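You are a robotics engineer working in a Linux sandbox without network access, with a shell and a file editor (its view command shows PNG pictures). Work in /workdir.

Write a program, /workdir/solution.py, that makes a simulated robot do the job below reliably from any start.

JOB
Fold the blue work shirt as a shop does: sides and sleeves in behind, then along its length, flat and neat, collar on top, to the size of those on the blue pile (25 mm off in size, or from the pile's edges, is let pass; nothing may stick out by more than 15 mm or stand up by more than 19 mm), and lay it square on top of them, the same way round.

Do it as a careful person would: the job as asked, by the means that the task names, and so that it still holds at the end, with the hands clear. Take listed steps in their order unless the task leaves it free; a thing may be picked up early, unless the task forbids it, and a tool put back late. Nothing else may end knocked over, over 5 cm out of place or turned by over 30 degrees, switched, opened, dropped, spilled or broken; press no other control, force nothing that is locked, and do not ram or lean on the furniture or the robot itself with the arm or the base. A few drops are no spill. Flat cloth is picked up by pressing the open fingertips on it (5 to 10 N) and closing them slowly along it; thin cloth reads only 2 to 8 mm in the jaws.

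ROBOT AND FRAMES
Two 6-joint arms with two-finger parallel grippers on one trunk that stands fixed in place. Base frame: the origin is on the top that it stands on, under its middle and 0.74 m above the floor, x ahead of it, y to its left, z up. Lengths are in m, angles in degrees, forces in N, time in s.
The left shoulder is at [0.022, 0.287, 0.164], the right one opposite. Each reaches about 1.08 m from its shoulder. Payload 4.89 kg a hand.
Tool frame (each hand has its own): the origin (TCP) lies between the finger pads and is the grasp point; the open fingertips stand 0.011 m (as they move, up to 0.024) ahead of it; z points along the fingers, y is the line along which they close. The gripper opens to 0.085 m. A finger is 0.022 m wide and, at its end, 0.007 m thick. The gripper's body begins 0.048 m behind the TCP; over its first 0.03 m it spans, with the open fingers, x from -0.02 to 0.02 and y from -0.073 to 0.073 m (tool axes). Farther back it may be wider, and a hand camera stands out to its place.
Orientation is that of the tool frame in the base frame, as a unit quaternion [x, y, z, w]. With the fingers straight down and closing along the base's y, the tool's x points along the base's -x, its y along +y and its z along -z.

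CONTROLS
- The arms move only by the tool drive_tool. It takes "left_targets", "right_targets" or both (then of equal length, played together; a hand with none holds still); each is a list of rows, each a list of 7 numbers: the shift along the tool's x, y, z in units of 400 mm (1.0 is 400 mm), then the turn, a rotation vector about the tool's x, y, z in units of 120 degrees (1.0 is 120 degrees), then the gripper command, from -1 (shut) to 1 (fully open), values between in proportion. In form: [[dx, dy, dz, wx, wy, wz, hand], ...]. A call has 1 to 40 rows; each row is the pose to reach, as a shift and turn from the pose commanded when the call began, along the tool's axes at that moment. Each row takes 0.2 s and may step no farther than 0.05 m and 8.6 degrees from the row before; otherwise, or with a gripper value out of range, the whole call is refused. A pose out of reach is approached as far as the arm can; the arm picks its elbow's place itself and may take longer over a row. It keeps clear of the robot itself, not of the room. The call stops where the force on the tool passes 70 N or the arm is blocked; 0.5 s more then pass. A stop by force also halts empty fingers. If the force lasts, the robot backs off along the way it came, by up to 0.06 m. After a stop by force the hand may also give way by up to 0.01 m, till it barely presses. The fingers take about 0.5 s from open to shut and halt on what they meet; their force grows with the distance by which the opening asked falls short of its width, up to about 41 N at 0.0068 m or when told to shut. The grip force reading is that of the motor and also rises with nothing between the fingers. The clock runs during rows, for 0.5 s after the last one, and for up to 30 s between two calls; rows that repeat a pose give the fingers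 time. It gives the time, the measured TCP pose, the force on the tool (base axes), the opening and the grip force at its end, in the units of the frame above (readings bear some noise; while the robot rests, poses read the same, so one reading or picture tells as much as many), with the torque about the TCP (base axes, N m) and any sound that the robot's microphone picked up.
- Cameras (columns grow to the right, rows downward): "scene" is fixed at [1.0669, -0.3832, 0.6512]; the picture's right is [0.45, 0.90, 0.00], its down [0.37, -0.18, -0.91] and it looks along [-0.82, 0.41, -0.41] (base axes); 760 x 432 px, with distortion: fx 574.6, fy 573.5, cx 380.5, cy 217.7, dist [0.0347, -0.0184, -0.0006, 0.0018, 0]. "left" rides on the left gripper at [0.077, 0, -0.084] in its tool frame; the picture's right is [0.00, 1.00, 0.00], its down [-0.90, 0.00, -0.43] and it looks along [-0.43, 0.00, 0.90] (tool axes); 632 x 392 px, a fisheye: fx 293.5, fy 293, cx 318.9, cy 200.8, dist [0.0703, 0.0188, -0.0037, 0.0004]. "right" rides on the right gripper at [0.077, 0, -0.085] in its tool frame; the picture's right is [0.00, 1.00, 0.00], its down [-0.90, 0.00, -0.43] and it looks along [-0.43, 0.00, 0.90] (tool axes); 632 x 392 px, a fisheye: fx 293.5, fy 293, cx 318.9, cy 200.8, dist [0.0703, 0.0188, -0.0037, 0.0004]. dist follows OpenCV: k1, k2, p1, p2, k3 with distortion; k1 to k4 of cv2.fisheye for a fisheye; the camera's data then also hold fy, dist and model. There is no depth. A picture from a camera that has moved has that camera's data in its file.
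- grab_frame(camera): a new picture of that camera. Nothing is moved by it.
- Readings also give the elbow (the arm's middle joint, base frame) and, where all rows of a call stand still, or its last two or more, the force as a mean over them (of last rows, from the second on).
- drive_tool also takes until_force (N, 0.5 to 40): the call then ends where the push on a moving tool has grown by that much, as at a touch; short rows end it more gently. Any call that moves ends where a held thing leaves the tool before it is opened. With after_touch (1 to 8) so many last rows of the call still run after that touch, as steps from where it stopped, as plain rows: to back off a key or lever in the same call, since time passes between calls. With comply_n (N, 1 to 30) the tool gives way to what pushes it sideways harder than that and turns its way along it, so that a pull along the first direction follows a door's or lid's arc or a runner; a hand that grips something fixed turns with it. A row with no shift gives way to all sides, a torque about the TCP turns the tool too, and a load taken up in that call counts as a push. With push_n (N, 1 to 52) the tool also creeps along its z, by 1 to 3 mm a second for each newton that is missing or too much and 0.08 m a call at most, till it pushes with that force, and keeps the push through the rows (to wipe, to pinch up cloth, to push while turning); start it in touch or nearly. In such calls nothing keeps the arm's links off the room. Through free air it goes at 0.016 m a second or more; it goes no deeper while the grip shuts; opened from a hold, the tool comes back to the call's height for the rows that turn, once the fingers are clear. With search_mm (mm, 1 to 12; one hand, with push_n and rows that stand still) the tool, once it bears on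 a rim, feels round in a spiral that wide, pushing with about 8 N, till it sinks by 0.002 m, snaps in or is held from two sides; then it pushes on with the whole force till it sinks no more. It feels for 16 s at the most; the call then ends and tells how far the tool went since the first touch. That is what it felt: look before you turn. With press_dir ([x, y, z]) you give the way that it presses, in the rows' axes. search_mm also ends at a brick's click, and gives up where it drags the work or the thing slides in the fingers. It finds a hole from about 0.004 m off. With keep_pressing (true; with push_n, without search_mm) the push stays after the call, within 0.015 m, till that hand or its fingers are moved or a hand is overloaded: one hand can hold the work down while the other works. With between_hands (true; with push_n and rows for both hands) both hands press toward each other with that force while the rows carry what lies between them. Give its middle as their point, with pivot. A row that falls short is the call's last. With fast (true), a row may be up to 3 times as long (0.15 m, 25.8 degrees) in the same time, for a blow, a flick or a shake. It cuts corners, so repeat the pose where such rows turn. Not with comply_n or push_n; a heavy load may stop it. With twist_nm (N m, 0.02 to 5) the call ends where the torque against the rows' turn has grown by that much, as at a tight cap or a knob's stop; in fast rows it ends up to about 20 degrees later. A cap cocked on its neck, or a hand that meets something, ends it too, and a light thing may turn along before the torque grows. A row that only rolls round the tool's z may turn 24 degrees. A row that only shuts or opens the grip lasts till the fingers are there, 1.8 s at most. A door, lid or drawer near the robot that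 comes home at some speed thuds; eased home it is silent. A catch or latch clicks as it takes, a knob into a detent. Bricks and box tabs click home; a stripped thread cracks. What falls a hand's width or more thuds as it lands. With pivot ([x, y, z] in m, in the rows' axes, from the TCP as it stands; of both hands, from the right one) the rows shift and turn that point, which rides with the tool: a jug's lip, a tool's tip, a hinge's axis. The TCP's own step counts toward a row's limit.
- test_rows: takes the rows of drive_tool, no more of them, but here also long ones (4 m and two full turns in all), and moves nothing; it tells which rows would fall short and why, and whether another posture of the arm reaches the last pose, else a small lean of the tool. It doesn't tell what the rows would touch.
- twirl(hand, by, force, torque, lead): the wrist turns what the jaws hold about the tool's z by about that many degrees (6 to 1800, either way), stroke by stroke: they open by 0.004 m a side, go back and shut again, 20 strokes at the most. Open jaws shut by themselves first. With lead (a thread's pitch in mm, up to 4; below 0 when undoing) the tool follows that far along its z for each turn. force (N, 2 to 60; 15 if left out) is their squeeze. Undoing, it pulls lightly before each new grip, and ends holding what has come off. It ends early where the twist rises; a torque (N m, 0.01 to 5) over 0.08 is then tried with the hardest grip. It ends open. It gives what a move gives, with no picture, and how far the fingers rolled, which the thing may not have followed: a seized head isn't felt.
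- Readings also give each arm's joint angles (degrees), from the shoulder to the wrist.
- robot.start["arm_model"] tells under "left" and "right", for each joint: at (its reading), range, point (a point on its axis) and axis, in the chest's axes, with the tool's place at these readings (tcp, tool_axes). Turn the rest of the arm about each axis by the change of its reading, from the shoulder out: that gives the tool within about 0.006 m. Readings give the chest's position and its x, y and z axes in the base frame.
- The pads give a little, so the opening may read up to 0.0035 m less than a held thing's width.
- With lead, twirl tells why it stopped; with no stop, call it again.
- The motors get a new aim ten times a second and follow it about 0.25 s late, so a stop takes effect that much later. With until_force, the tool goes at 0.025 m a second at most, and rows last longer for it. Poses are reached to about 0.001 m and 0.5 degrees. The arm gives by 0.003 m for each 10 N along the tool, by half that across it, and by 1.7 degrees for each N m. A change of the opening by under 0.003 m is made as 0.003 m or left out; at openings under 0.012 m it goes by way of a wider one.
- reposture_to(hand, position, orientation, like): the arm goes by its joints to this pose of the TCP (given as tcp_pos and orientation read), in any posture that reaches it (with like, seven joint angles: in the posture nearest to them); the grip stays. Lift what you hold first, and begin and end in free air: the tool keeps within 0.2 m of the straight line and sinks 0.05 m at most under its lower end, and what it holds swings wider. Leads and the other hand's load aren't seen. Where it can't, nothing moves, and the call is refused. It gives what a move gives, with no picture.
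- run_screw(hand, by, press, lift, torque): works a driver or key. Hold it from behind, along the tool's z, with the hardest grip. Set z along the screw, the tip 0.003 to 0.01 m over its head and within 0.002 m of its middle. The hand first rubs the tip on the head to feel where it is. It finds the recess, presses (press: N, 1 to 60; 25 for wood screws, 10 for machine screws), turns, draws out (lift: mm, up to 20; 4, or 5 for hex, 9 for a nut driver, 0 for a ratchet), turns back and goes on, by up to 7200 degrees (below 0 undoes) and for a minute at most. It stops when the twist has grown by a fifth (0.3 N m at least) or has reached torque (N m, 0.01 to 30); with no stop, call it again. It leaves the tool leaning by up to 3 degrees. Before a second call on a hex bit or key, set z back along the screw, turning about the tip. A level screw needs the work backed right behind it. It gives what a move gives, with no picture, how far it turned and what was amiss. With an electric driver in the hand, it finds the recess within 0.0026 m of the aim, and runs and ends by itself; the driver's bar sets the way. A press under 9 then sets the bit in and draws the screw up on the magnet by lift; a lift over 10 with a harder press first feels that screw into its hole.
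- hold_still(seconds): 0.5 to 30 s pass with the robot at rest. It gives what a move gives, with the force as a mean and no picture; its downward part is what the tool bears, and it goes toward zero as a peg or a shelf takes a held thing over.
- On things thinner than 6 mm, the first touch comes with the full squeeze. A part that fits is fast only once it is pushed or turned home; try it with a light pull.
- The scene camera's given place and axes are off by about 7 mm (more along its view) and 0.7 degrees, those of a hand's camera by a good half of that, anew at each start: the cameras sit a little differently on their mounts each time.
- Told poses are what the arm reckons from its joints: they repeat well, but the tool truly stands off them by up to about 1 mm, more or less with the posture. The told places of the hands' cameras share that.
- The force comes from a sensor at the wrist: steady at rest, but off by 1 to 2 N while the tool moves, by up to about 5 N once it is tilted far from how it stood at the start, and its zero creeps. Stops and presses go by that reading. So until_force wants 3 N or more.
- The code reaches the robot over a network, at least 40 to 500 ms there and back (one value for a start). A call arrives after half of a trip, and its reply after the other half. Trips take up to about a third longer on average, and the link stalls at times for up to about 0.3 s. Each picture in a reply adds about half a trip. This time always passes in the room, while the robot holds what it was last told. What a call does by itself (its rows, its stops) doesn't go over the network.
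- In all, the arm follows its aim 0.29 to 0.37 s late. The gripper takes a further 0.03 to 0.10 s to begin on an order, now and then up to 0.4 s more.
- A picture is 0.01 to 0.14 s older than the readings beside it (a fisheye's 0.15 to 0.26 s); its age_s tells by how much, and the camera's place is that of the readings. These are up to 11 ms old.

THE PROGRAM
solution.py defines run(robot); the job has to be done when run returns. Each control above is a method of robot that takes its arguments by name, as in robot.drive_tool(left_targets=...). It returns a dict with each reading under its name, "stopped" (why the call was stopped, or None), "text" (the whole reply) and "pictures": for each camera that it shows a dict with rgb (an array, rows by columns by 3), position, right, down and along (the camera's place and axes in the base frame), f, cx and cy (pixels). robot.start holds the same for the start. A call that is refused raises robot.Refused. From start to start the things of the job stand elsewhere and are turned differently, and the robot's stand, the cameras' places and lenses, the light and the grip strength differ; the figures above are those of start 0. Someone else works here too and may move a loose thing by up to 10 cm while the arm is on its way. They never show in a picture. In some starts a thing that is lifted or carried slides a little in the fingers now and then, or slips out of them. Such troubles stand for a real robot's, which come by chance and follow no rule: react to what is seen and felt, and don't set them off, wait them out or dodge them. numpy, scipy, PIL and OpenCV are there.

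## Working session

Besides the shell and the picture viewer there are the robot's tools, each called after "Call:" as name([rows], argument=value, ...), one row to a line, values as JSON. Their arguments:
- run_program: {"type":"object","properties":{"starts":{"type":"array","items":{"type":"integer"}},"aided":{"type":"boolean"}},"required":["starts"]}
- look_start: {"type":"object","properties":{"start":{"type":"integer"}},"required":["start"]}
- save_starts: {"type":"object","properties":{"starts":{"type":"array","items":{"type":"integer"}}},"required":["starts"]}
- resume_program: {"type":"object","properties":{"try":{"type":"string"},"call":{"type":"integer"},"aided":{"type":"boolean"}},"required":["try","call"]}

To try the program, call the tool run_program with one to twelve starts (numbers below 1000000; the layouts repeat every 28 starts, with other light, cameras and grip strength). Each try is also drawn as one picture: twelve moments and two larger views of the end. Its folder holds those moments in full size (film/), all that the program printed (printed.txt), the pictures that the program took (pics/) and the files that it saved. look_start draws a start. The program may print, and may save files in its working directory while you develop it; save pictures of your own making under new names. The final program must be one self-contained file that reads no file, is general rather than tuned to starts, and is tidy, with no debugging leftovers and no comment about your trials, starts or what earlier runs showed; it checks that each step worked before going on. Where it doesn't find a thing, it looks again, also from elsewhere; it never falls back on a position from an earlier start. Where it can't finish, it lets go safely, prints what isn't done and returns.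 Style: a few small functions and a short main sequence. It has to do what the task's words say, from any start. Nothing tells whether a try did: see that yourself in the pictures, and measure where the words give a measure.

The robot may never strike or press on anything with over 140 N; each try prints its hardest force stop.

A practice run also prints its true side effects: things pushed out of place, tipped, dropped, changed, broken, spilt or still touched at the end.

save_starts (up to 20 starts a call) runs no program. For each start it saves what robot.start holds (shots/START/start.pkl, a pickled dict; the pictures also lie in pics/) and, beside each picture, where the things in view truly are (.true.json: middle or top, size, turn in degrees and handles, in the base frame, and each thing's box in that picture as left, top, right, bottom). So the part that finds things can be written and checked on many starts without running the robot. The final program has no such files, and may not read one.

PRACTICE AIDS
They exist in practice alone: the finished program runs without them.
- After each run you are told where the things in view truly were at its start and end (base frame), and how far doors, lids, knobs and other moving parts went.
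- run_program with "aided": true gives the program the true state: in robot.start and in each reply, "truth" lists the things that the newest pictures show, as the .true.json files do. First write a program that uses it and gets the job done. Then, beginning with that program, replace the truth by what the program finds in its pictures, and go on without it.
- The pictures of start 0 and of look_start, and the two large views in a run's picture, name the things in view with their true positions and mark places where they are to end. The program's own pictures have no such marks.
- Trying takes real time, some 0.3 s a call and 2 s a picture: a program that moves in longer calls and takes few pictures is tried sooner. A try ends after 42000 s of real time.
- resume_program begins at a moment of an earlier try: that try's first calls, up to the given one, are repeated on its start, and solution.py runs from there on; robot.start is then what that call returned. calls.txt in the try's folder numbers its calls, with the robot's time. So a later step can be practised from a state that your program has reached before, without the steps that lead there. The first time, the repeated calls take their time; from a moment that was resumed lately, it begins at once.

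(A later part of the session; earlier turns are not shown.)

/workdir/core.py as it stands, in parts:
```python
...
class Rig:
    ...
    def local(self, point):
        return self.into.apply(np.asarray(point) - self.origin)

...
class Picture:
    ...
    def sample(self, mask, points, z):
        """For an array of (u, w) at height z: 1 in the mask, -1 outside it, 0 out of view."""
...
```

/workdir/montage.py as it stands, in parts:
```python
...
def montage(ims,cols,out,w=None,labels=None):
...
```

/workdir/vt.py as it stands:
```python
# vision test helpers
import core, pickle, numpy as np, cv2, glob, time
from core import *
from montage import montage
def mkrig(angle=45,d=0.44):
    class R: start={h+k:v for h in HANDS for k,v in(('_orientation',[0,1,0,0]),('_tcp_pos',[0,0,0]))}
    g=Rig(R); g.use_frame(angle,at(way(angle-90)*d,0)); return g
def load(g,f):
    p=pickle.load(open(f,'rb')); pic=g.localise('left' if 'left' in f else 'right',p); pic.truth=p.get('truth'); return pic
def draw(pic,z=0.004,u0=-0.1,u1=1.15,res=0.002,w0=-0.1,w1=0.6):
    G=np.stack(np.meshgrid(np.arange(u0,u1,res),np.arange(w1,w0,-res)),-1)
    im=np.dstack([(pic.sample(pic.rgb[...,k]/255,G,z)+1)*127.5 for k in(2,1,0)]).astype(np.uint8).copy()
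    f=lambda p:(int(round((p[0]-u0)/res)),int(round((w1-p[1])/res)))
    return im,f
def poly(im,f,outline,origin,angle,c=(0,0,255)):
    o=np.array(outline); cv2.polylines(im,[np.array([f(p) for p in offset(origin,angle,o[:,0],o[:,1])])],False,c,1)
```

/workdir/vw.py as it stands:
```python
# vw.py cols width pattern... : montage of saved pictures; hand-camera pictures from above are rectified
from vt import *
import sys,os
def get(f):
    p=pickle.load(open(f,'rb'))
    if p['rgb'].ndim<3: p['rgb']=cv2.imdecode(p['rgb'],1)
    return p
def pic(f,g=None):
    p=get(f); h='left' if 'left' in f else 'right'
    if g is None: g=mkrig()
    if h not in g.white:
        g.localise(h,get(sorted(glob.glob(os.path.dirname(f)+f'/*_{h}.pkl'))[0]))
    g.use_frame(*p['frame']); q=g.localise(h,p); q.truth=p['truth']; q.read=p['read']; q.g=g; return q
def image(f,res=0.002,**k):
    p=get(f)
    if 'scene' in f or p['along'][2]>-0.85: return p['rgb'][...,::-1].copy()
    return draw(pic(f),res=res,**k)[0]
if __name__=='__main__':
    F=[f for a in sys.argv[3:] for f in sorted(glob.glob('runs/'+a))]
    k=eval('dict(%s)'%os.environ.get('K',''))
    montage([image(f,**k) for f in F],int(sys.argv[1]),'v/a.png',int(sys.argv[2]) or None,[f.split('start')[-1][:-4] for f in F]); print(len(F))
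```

```bash
cd /workdir; for s in 22 50 78 20 21; do echo == $s; grep -E "TEST|^lean|_run t|Trouble|find_pile" runs/024_start$s/log.txt | sed 's/| r .*F\[[^]]*\]//; s/wall [0-9]*//' | cut -c1-150; done; python - <<'EOF'
from vw import *
F=sorted(glob.glob('runs/024_start22/*_run_left.pkl'))[5:9]+sorted(glob.glob('runs/024_start50/*_run_left.pkl'))[5:9]
ims=[get(f)['rgb'][...,::-1].copy() for f in F]
G=[f for s in (50,78,20,21) for f in sorted(glob.glob(f'runs/024_start{s}/*.pkl')) if get(f)['where']=='_run>seek_pile>seek'][1:]
ims+=[cv2.resize(image(f,0.002,u0=0.1,u1=1.2),(632,392)) for f in G]
montage(ims,4,'v/a.png',500,[f[9:] for f in F+G])
EOF
```

```text
== 22
lane 22 {'SCENE': ()} {'TESTS': [(0.955, 0.005, 8, 0.02), (0.955, 0.005, 8, 0.005)]}
    find_pile Slab(centre=array([0.463, 0.23 ]), collar=np.float64(87.5), width=0.282, length=0.369, ragged=0)
TEST 0.955 0.005 8 0.02
    find_pile Slab(centre=array([0.461, 0.23 ]), collar=np.float64(89.0), width=0.282, length=0.369, ragged=0)
    find_pile Slab(centre=array([0.957, 0.234]), collar=np.float64(90.5), width=0.282, length=0.369, ragged=0)
lean 8
15 _run t 34.6  | l [1.132, 0.234, 0.016] w0.0851 F[0.2, -0.8, 0.2]  
16 _run t 36.2  | l [1.111, 0.234, 0.016] w0.0851 F[0.2, 0.1, -0.6]  
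18 _run t 37.5  | l [1.113, 0.233, 0.016] w0.0851 F[0.0, 0.8, -0.6]  
19 _run t 39.1  | l [1.092, 0.234, 0.016] w0.0851 F[0.9, 0.2, 0.2]  
21 _run t 40.4  | l [1.092, 0.234, 0.016] w0.0851 F[0.9, 0.2, -0.1]  
22 _run t 42.0  | l [1.072, 0.234, 0.016] w0.0851 F[1.1, -0.2, 0.4]  
24 _run t 43.3  | l [1.071, 0.233, 0.016] w0.0851 F[1.6, 0.6, 1.6]  
25 _run t 44.9  | l [1.051, 0.234, 0.016] w0.0851 F[0.6, 1.0, 0.8]  
26 _run t 46.6  | l [1.033, 0.234, 0.017] w0.0851 F[6.8, -0.1, 0.0]  
28 _run t 47.8  | l [1.033, 0.234, 0.017] w0.0851 F[9.9, 0.3, 1.4]  
29 _run t 49.2  | l [1.017, 0.234, 0.032] w0.0861 F[15.4, 3.0, 25.9]  
    raise Trouble(self.state["stopped"] or "a move fell short")
<run_path>.Trouble: a move fell short
== 50
lane 50 {'SCENE': ()} {'TESTS': [(0.94, 0.005, 0, 0.02), (0.94, 0.005, 8, 0.02)]}
    find_pile Slab(centre=array([0.464, 0.23 ]), collar=np.float64(88.0), width=0.282, length=0.369, ragged=0)
TEST 0.94 0.005 0 0.02
    find_pile Slab(centre=array([0.461, 0.23 ]), collar=np.float64(89.0), width=0.282, length=0.369, ragged=0)
    find_pile Slab(centre=array([0.933, 0.234]), collar=np.float64(90.0), width=0.282, length=0.369, ragged=0)
lean 0
15 _run t 32.8  | l [1.109, 0.234, 0.016] w0.0852 F[-0.3, -0.3, 0.4]  
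16 _run t 34.2  | l [1.089, 0.234, 0.016] w0.0852 F[0.4, -0.5, 0.2]  
18 _run t 35.3  | l [1.089, 0.234, 0.016] w0.0852 F[0.5, -0.4, 0.3]  
19 _run t 36.8  | l [1.068, 0.234, 0.016] w0.0852 F[1.4, 0.0, 1.1]  
21 _run t 37.9  | l [1.068, 0.234, 0.016] w0.0852 F[1.0, -0.3, 1.5]  
22 _run t 39.3  | l [1.048, 0.235, 0.015] w0.0852 F[1.3, -0.5, 1.1]  
24 _run t 40.5  | l [1.048, 0.234, 0.016] w0.0852 F[-0.6, 0.8, 0.3]  
25 _run t 41.9  | l [1.029, 0.234, 0.017] w0.0852 F[1.3, -0.8, 1.5]  
26 _run t 43.4  | l [1.008, 0.234, 0.016] w0.0852 F[1.3, -1.0, 0.8]  
28 _run t 44.5  | l [1.008, 0.234, 0.016] w0.0852 F[-0.1, -0.1, 0.2]  
29 _run t 45.8  | l [0.989, 0.234, 0.017] w0.0852 F[3.0, 0.6, 2.6]  
30 _run t 47.2  | l [0.969, 0.234, 0.016] w0.0852 F[2.1, 0.6, 2.5]  
31 _run t 50.1  | l [0.828, 0.234, 0.026] w0.0852 F[-0.6, -0.0, 0.2]  
32 _run t 51.6  | l [0.829, 0.234, 0.211] w0.0852 F[-0.2, 0.1, -0.4]  
    find_pile Slab(centre=array([0.652, 0.231]), collar=np.float64(91.0), width=0.282, length=0.369, ragged=0)
TEST 0.94 0.005 8 0.02
    find_pile Slab(centre=array([0.648, 0.231]), collar=np.float64(90.5), width=0.282, length=0.369, ragged=0)
    find_pile Slab(centre=array([0.935, 0.23 ]), collar=np.float64(89.0), width=0.282, length=0.369, ragged=0)
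lean 8
43 _run t 78.6  | l [1.111, 0.234, 0.017] w0.0852 F[-0.1, -0.4, 0.1]  
44 _run t 80.0  | l [1.091, 0.234, 0.017] w0.0852 F[0.0, -0.3, -0.1]  
46 _run t 81.1  | l [1.09, 0.23, 0.015] w0.0852 F[0.1, -0.1, -0.3]  
47 _run t 82.6  | l [1.07, 0.231, 0.016] w0.0852 F[1.1, -0.1, 0.6]  
49 _run t 83.7  | l [1.069, 0.23, 0.016] w0.0852 F[1.3, 0.9, 0.3]  
50 _run t 85.1  | l [1.05, 0.23, 0.016] w0.0852 F[2.3, 0.2, 2.5]  
52 _run t 86.2  | l [1.05, 0.23, 0.016] w0.0852 F[2.3, 0.1, 2.4]  
53 _run t 87.7  | l [1.03, 0.23, 0.016] w0.0852 F[2.8, 0.1, 2.1]  
54 _run t 89.2  | l [1.009, 0.23, 0.015] w0.0852 F[0.6, 0.0, 1.0]  
56 _run t 90.2  | l [1.01, 0.231, 0.016] w0.0852 F[-0.1, 0.4, 0.2]  
57 _run t 91.5  | l [0.99, 0.23, 0.016] w0.0852 F[2.3, -1.0, 2.0]  
58 _run t 93.0  | l [0.97, 0.231, 0.016] w0.0852 F[0.6, 0.6, 0.5]  
59 _run t 95.9  | l [0.829, 0.231, 0.026] w0.0852 F[-0.3, -0.6, -0.1]  
60 _run t 97.4  | l [0.829, 0.231, 0.211] w0.0852 F[-0.4, -0.2, -0.1]  
    find_pile Slab(centre=array([0.651, 0.228]), collar=np.float64(90.0), width=0.282, length=0.369, ragged=0)
== 78
lane 78 {'SCENE': ()} {'TESTS': [(0.955, 0.009, 8, 0.02), (0.925, 0.007, 0, 0.02)]}
    find_pile Slab(centre=array([0.455, 0.236]), collar=np.float64(88.0), width=0.282, length=0.369, ragged=0)
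TEST 0.955 0.009 8 0.02
    find_pile Slab(centre=array([0.452, 0.236]), collar=np.float64(89.0), width=0.282, length=0.369, ragged=0)
    find_pile Slab(centre=array([0.948, 0.24 ]), collar=np.float64(90.5), width=0.282, length=0.369, ragged=0)
lean 8
15 _run t 35.5  | l [1.125, 0.243, 0.02] w0.0852 F[-0.9, -0.6, 0.8]  
16 _run t 37.1  | l [1.105, 0.243, 0.021] w0.0852 F[0.7, -0.7, 1.5]  
18 _run t 38.6  | l [1.103, 0.24, 0.02] w0.0852 F[0.3, 0.7, 2.0]  
19 _run t 40.2  | l [1.083, 0.239, 0.02] w0.0852 F[0.6, 0.2, 1.6]  
21 _run t 41.6  | l [1.083, 0.239, 0.02] w0.0852 F[0.6, 0.2, 1.5]  
22 _run t 43.3  | l [1.062, 0.24, 0.02] w0.0852 F[-0.1, -0.2, 1.1]  
24 _run t 44.7  | l [1.063, 0.24, 0.02] w0.0852 F[-0.8, -1.3, 0.4]  
25 _run t 46.3  | l [1.043, 0.24, 0.02] w0.0852 F[-0.1, -0.4, 1.3]  
26 _run t 48.0  | l [1.027, 0.24, 0.024] w0.0852 F[9.5, -0.9, 6.6]  
28 _run t 49.4  | l [1.026, 0.24, 0.025] w0.0857 F[16.8, -1.8, 13.2]  
29 _run t 50.8  | l [1.005, 0.24, 0.031] w0.086 F[12.7, -0.6, 23.3]  
30 _run t 52.5  | l [0.985, 0.239, 0.03] w0.0872 F[12.1, -0.3, 21.8]  
31 _run t 55.7  | l [0.823, 0.239, 0.027] w0.0876 F[-4.7, -0.1, 5.7]  
32 _run t 56.9  | l [0.826, 0.24, 0.131] w0.0852 F[-0.6, -0.8, 0.2]  stopped in row 3 (left hand): the held thing left the tool; the commanded pose is
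33 _run t 58.2  | l [0.828, 0.24, 0.211] w0.0852 F[-0.4, -0.3, 1.1]  
    find_pile Slab(centre=array([0.659, 0.24 ]), collar=np.float64(92.0), width=0.282, length=0.369, ragged=0)
TEST 0.925 0.007 0 0.02
    find_pile Slab(centre=array([0.659, 0.24 ]), collar=np.float64(92.0), width=0.282, length=0.369, ragged=0)
    find_pile Slab(centre=array([0.912, 0.246]), collar=np.float64(90.0), width=0.282, length=0.369, ragged=0)
lean 0
44 _run t 86.7  | l [1.088, 0.245, 0.018] w0.0852 F[-0.7, -0.3, 1.4]  
45 _run t 88.3  | l [1.068, 0.245, 0.018] w0.0852 F[1.1, 0.6, 1.8]  
47 _run t 89.8  | l [1.068, 0.245, 0.018] w0.0852 F[0.4, -1.4, 1.4]  
48 _run t 91.4  | l [1.047, 0.246, 0.018] w0.0852 F[0.4, 0.5, 0.7]  
50 _run t 92.9  | l [1.048, 0.245, 0.017] w0.0852 F[-0.6, -0.1, 0.6]  
51 _run t 94.5  | l [1.029, 0.246, 0.019] w0.0852 F[1.7, 0.8, 2.7]  
53 _run t 95.9  | l [1.028, 0.245, 0.018] w0.0852 F[2.1, 0.7, 2.7]  
54 _run t 97.6  | l [1.008, 0.245, 0.018] w0.0852 F[2.1, -0.6, 1.8]  
55 _run t 99.0  | l [0.988, 0.245, 0.018] w0.0852 F[0.8, -0.6, 1.2]  
57 _run t 100.5  | l [0.988, 0.246, 0.018] w0.0852 F[-0.4, -0.4, 0.7]  
58 _run t 102.1  | l [0.969, 0.246, 0.018] w0.0852 F[0.9, -0.2, 0.8]  
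59 _run t 103.7  | l [0.949, 0.246, 0.019] w0.0852 F[1.0, 0.3, 1.1]  
60 _run t 106.6  | l [0.828, 0.246, 0.026] w0.0852 F[-0.8, -0.5, 0.3]  
61 _run t 108.2  | l [0.829, 0.246, 0.212] w0.0852 F[-0.4, -0.7, 0.7]  
    find_pile Slab(centre=array([0.645, 0.246]), collar=np.float64(90.0), width=0.282, length=0.369, ragged=0)
== 20
lane 20 {'SCENE': ()} {'TESTS': [(0.955, 0.009, 0, 0.02), (0.955, 0.012, 0, 0.02)]}
    find_pile Slab(centre=array([0.618, 0.234]), collar=np.float64(90.5), width=0.282, length=0.369, ragged=0)
TEST 0.955 0.009 0 0.02
    find_pile Slab(centre=array([0.618, 0.231]), collar=np.float64(90.5), width=0.282, length=0.369, ragged=0)
    find_pile Slab(centre=array([0.945, 0.24 ]), collar=np.float64(90.5), width=0.282, length=0.369, ragged=0)
lean 10
15 _run t 30.7  | l [1.118, 0.242, 0.019] w0.0852 F[0.0, 0.4, -0.2]  
16 _run t 32.3  | l [1.099, 0.243, 0.02] w0.0852 F[1.7, 0.8, 0.8]  
18 _run t 33.3  | l [1.098, 0.241, 0.019] w0.0852 F[1.9, 1.6, 0.9]  
19 _run t 34.9  | l [1.078, 0.24, 0.02] w0.0852 F[3.0, 0.2, 2.3]  
21 _run t 35.9  | l [1.078, 0.24, 0.018] w0.0852 F[0.2, -0.1, -0.2]  
22 _run t 37.5  | l [1.059, 0.241, 0.02] w0.0852 F[3.4, 1.0, 2.6]  
24 _run t 38.5  | l [1.059, 0.241, 0.02] w0.0852 F[3.2, 1.5, 2.2]  
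25 _run t 40.1  | l [1.037, 0.24, 0.02] w0.0852 F[3.0, 1.4, 2.0]  
26 _run t 41.6  | l [1.018, 0.24, 0.02] w0.0852 F[3.2, 1.1, 2.2]  
28 _run t 42.7  | l [1.018, 0.24, 0.02] w0.0852 F[3.0, 1.3, 2.1]  
29 _run t 44.0  | l [0.998, 0.241, 0.019] w0.0852 F[3.1, 0.4, 2.8]  
30 _run t 45.6  | l [0.978, 0.24, 0.02] w0.0852 F[3.1, 1.3, 1.9]  
31 _run t 48.7  | l [0.828, 0.24, 0.026] w0.0852 F[0.1, 0.4, 0.2]  
32 _run t 50.2  | l [0.829, 0.24, 0.211] w0.0852 F[0.2, 0.6, -0.1]  
    find_pile Slab(centre=array([0.647, 0.234]), collar=np.float64(92.0), width=0.282, length=0.369, ragged=0)
TEST 0.955 0.012 0 0.02
    find_pile Slab(centre=array([0.647, 0.234]), collar=np.float64(92.0), width=0.282, length=0.369, ragged=0)
    find_pile Slab(centre=array([0.945, 0.234]), collar=np.float64(90.0), width=0.282, length=0.369, ragged=0)
lean 10
43 _run t 77.4  | l [1.117, 0.235, 0.022] w0.0852 F[0.4, 0.8, 0.5]  
44 _run t 78.9  | l [1.097, 0.235, 0.022] w0.0852 F[3.3, 2.0, 2.0]  
46 _run t 80.0  | l [1.097, 0.235, 0.022] w0.0852 F[1.1, 1.6, 1.1]  
47 _run t 81.5  | l [1.078, 0.234, 0.022] w0.0852 F[3.3, 1.3, 2.4]  
49 _run t 82.6  | l [1.078, 0.234, 0.022] w0.0852 F[3.1, 1.0, 2.7]  
50 _run t 84.1  | l [1.057, 0.235, 0.022] w0.0852 F[3.3, 0.2, 2.2]  
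52 _run t 85.2  | l [1.058, 0.234, 0.022] w0.0852 F[1.8, 1.4, 0.9]  
53 _run t 86.7  | l [1.038, 0.234, 0.022] w0.0852 F[2.8, 1.3, 2.1]  
54 _run t 88.2  | l [1.018, 0.234, 0.023] w0.0852 F[3.8, 2.3, 4.7]  
56 _run t 89.3  | l [1.018, 0.234, 0.023] w0.0852 F[3.8, 2.5, 6.3]  
57 _run t 90.9  | l [0.999, 0.234, 0.023] w0.0852 F[5.2, 0.8, 5.7]  
58 _run t 92.2  | l [0.978, 0.234, 0.024] w0.0852 F[5.4, 0.3, 6.2]  
59 _run t 95.3  | l [0.828, 0.234, 0.024] w0.0852 F[-0.5, 0.6, 0.3]  
60 _run t 96.9  | l [0.828, 0.235, 0.209] w0.0852 F[-0.1, 0.2, 0.0]  
    find_pile Slab(centre=array([0.651, 0.231]), collar=np.float64(93.5), width=0.282, length=0.369, ragged=0)
== 21
lane 21 {'SCENE': ()} {'TESTS': [(0.955, 0.009, 0, 0.02), (0.955, 0.006, 0, 0.02)]}
    find_pile Slab(centre=array([0.595, 0.247]), collar=np.float64(95.0), width=0.282, length=0.369, ragged=0)
TEST 0.955 0.009 0 0.02
    find_pile Slab(centre=array([0.595, 0.247]), collar=np.float64(95.5), width=0.282, length=0.369, ragged=0)
    find_pile Slab(centre=array([0.945, 0.255]), collar=np.float64(90.0), width=0.282, length=0.369, ragged=0)
lean 2
15 _run t 31.0  | l [1.118, 0.254, 0.02] w0.0853 F[0.5, 0.6, 0.4]  
16 _run t 32.6  | l [1.098, 0.255, 0.02] w0.0853 F[2.1, 0.6, 1.2]  
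18 _run t 33.6  | l [1.099, 0.256, 0.019] w0.0853 F[0.3, 1.1, 0.5]  
19 _run t 35.2  | l [1.079, 0.256, 0.02] w0.0853 F[2.0, 1.2, 1.3]  
21 _run t 36.2  | l [1.079, 0.255, 0.019] w0.0853 F[1.2, 1.6, 0.4]  
22 _run t 37.8  | l [1.059, 0.255, 0.02] w0.0853 F[1.6, 0.7, 0.9]  
24 _run t 38.8  | l [1.06, 0.256, 0.019] w0.0853 F[-0.4, 1.1, -0.2]  
25 _run t 40.4  | l [1.04, 0.255, 0.02] w0.0853 F[1.0, 0.1, 0.6]  
26 _run t 41.9  | l [1.019, 0.256, 0.02] w0.0853 F[1.9, 1.8, 1.7]  
28 _run t 43.0  | l [1.019, 0.255, 0.02] w0.0853 F[2.1, 1.8, 2.4]  
29 _run t 44.5  | l [0.999, 0.256, 0.019] w0.0853 F[1.8, 1.4, 0.9]  
30 _run t 45.9  | l [0.979, 0.255, 0.02] w0.0853 F[2.8, 0.5, 2.7]  
31 _run t 49.0  | l [0.829, 0.253, 0.024] w0.0853 F[-0.1, 0.8, 0.4]  
32 _run t 50.5  | l [0.828, 0.254, 0.21] w0.0853 F[-0.2, 0.8, -0.2]  
    find_pile Slab(centre=array([0.648, 0.249]), collar=np.float64(90.0), width=0.282, length=0.369, ragged=0)
TEST 0.955 0.006 0 0.02
    find_pile Slab(centre=array([0.648, 0.249]), collar=np.float64(90.0), width=0.282, length=0.369, ragged=0)
    find_pile Slab(centre=array([0.945, 0.249]), collar=np.float64(90.0), width=0.282, length=0.369, ragged=0)
lean 2
43 _run t 77.6  | l [1.12, 0.25, 0.018] w0.0853 F[0.4, 0.6, 0.9]  
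44 _run t 79.1  | l [1.1, 0.25, 0.018] w0.0853 F[2.0, 1.6, 1.5]  
46 _run t 80.2  | l [1.099, 0.249, 0.017] w0.0853 F[3.2, 1.8, 3.2]  
47 _run t 81.7  | l [1.079, 0.25, 0.016] w0.0853 F[2.4, 1.0, 1.3]  
49 _run t 82.8  | l [1.079, 0.25, 0.016] w0.0853 F[1.2, 0.9, 0.5]  
50 _run t 84.4  | l [1.059, 0.249, 0.017] w0.0853 F[3.3, 0.4, 2.4]  
52 _run t 85.5  | l [1.059, 0.249, 0.017] w0.0853 F[3.4, -0.4, 4.0]  
53 _run t 87.0  | l [1.039, 0.25, 0.017] w0.0853 F[2.6, 1.1, 2.9]  
54 _run t 88.6  | l [1.019, 0.25, 0.017] w0.0853 F[3.0, 1.1, 3.3]  
56 _run t 89.7  | l [1.019, 0.25, 0.017] w0.0853 F[2.5, 0.8, 3.1]  
57 _run t 91.2  | l [0.999, 0.249, 0.016] w0.0853 F[3.2, 0.7, 3.4]  
58 _run t 92.5  | l [0.979, 0.249, 0.017] w0.0853 F[4.0, 1.7, 3.5]  
59 _run t 95.7  | l [0.828, 0.248, 0.024] w0.0853 F[-0.7, 1.0, 0.4]  
60 _run t 97.2  | l [0.828, 0.249, 0.21] w0.0853 F[0.1, 1.6, 0.1]  
    find_pile Slab(centre=array([0.649, 0.24 ]), collar=np.float64(91.0), width=0.282, length=0.369, ragged=0)
```

View /workdir/v/a.png

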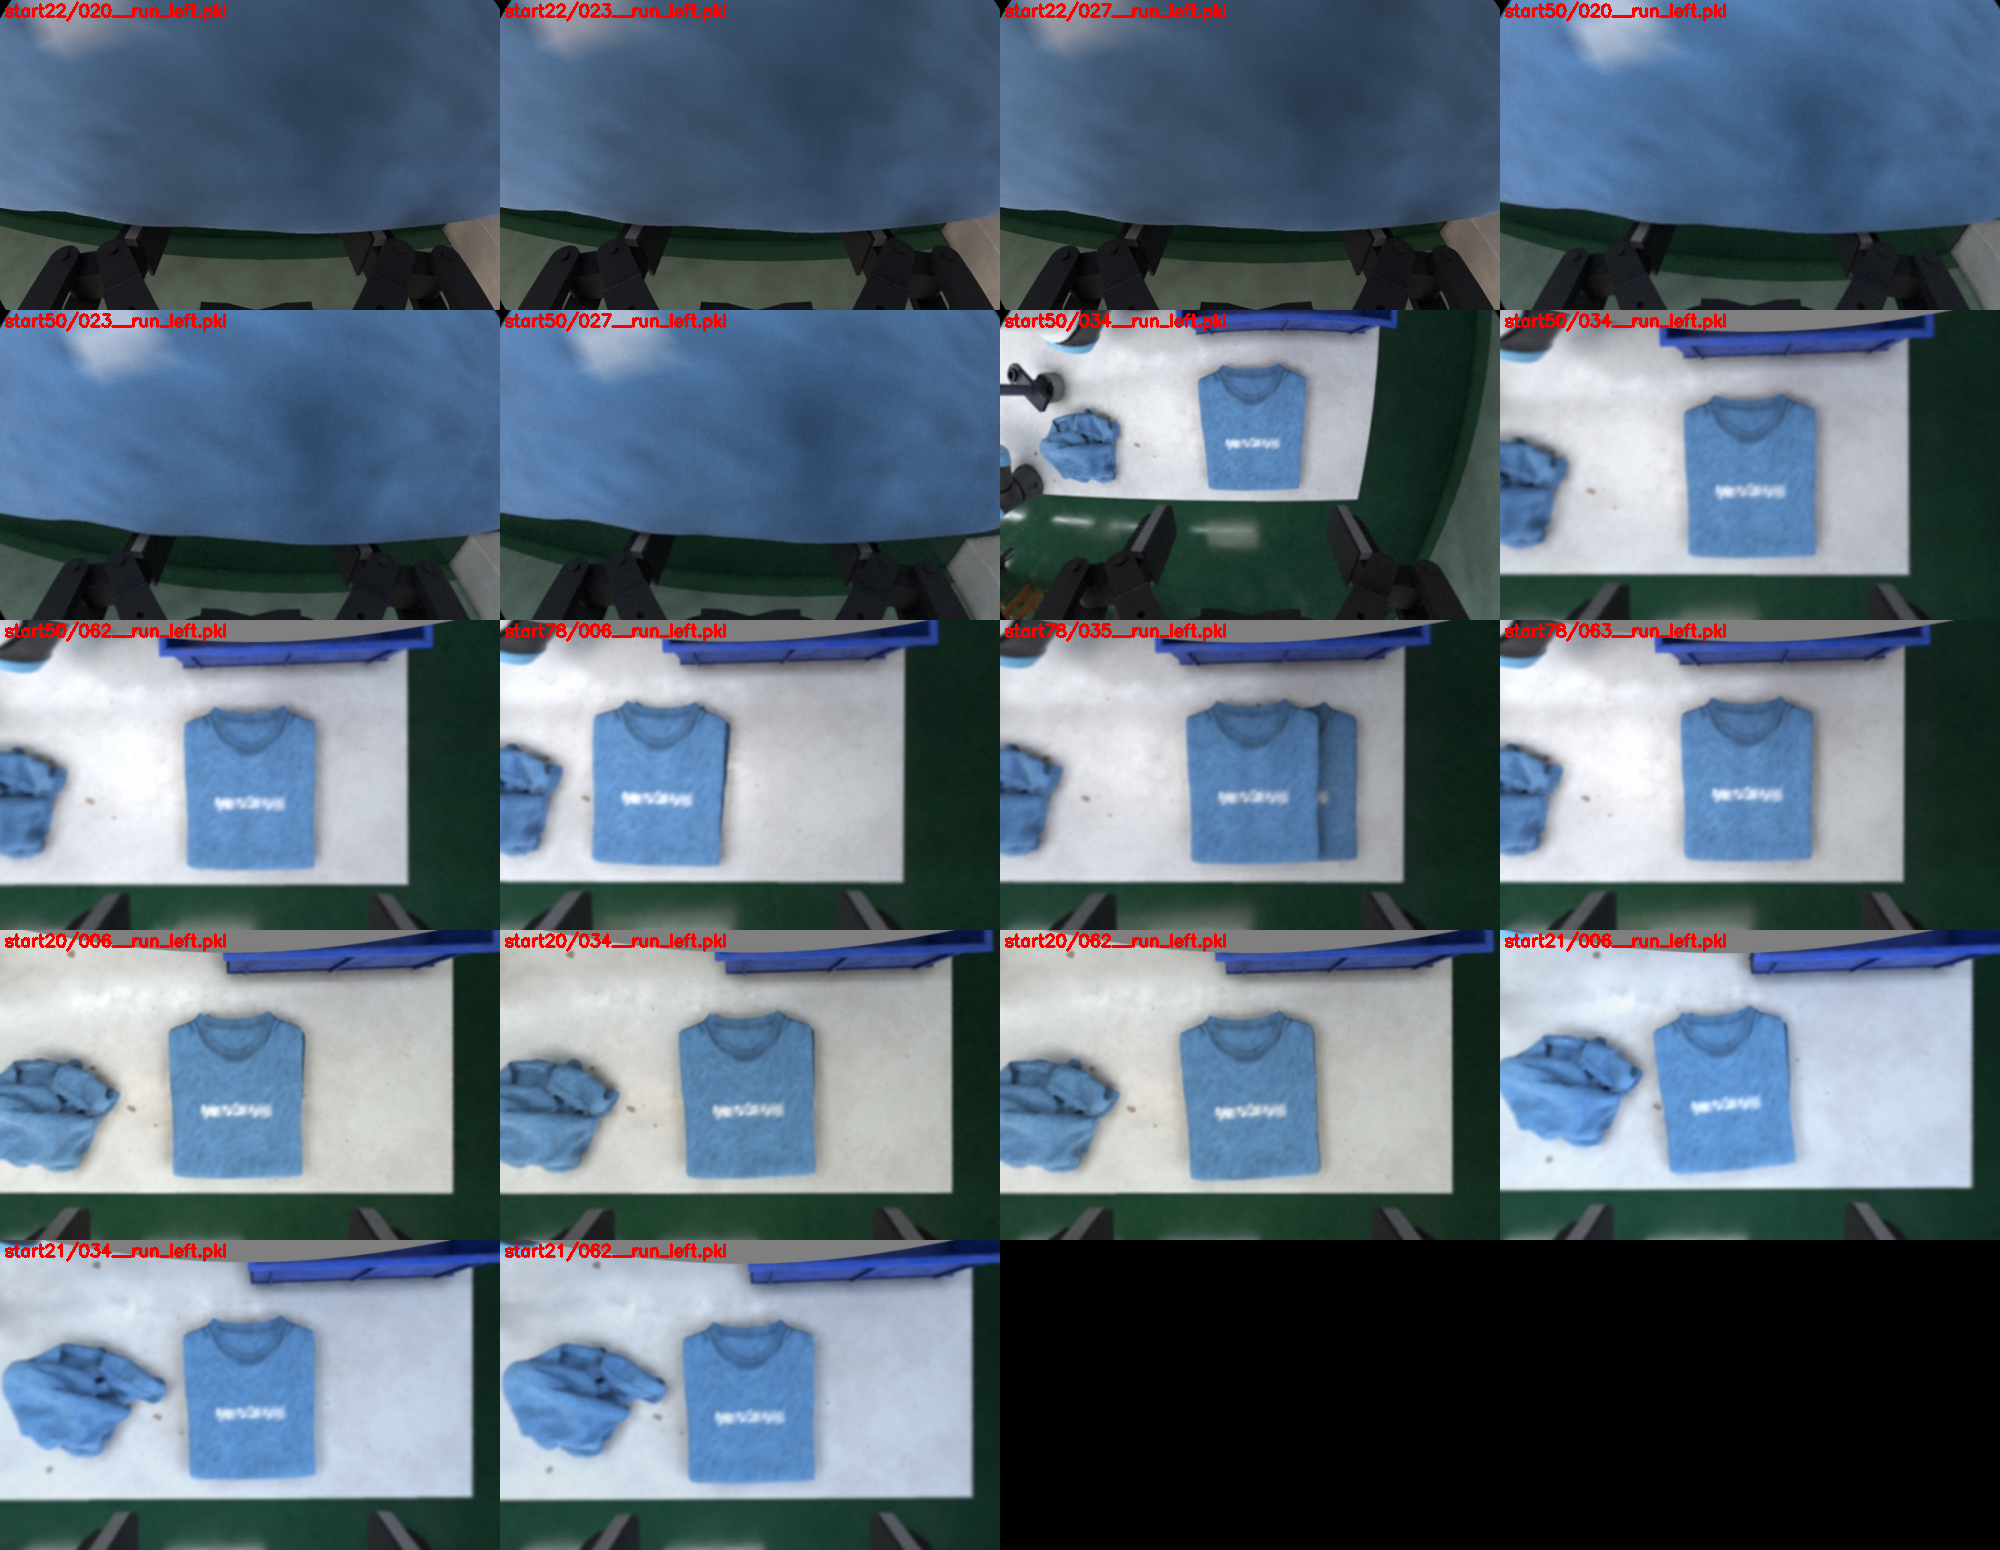

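```bash
cd /workdir && cat > st.py <<'EOF'
from vw import *
import core
def relief(A,B,c,res=0.0012,half=0.24):
    g=np.stack(np.meshgrid(np.arange(-half,half,res)+c[0],np.arange(half,-half,-res)+c[1]),-1)
    Z=np.arange(-0.01,0.105,0.001); S=[]
    def hp(q,z):
        i=q.sample(q.rgb.mean(2)/255,g,z); i=i-cv2.GaussianBlur(i,(0,0),3); return i
    for z in Z:
        a,b=hp(A,z),hp(B,z); G=lambda x:cv2.GaussianBlur(x,(0,0),6)
        S.append(np.max([G(a*np.roll(b,k,0))/np.sqrt(G(a*a)*G(b*b)+1e-12) for k in(-1,0,1)],0))
    S=np.array(S); return Z[S.argmax(0)],S.max(0),(A.sample(A.rgb.mean(2)/255,g,0.06)+1)*127
if __name__=='__main__':
  ims=[];N=[]
  for d in [d for a in sys.argv[1:] for d in sorted(glob.glob('runs/'+a))]:
    F=sorted(glob.glob(d+'/*packet_left.pkl'))
    for i in range(0,len(F)-1,2):
        A,B=pic(F[i]),pic(F[i+1]); t=[t for t in A.truth if t['name']=='blue work shirt'][0]; c=A.g.local(t['centre'])
        H,Q,I=relief(A,B,c); ok=Q>0.45; m=H[70:-70,100:-100][ok[70:-70,100:-100]]
        im=cv2.applyColorMap(np.uint8(np.clip((H-0.04)/0.05,0,1)*255),cv2.COLORMAP_JET); im[~ok]=0
        if i==0: ims.append(cv2.cvtColor(np.uint8(I),cv2.COLOR_GRAY2BGR)); N.append(d[-3:])
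        ims.append(im); N.append('%s top %.3f med %.3f p99 %.3f'%(d[-3:],t['top_z'],np.median(m),np.percentile(m,99))); print(N[-1],ok.mean())
  montage(ims,int(os.environ.get('C',4)),'v/a.png',None,N)
EOF
python st.py '023_start27[01458]'; for s in 270 271 275 278; do grep -A1 "extra pat" runs/023_start$s/log.txt | grep -o "top [0-9.]*" | tr '\n' ' '; echo; done
```

```text
270 top 0.086 med 0.065 p99 0.104 0.71283125
270 top 0.077 med 0.064 p99 0.104 0.7315625
270 top 0.078 med 0.063 p99 0.104 0.7223
271 top 0.086 med 0.061 p99 0.104 0.6602625
271 top 0.073 med 0.060 p99 0.104 0.6562625
271 top 0.072 med 0.058 p99 0.104 0.66740625
274 top 0.087 med 0.058 p99 0.104 0.72103125
274 top 0.075 med 0.058 p99 0.104 0.73976875
274 top 0.075 med 0.057 p99 0.104 0.72436875
275 top 0.090 med 0.051 p99 0.104 0.75295
275 top 0.074 med 0.052 p99 0.103 0.7663
275 top 0.072 med 0.050 p99 0.104 0.7615
278 top 0.081 med 0.057 p99 0.104 0.7225375
278 top 0.072 med 0.055 p99 0.104 0.72855625
278 top 0.072 med 0.054 p99 0.104 0.72675625
top 0.077 top 0.077 top 0.077 top 0.077 top 0.078 top 0.078 top 0.078 top 0.078 
top 0.072 top 0.072 top 0.072 top 0.072 top 0.072 top 0.072 top 0.072 top 0.072 
top 0.072 top 0.072 top 0.072 top 0.072 top 0.072 top 0.072 top 0.072 top 0.072 
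top 0.072 top 0.072 top 0.072 top 0.072 top 0.072 top 0.072 top 0.072 top 0.072 
```

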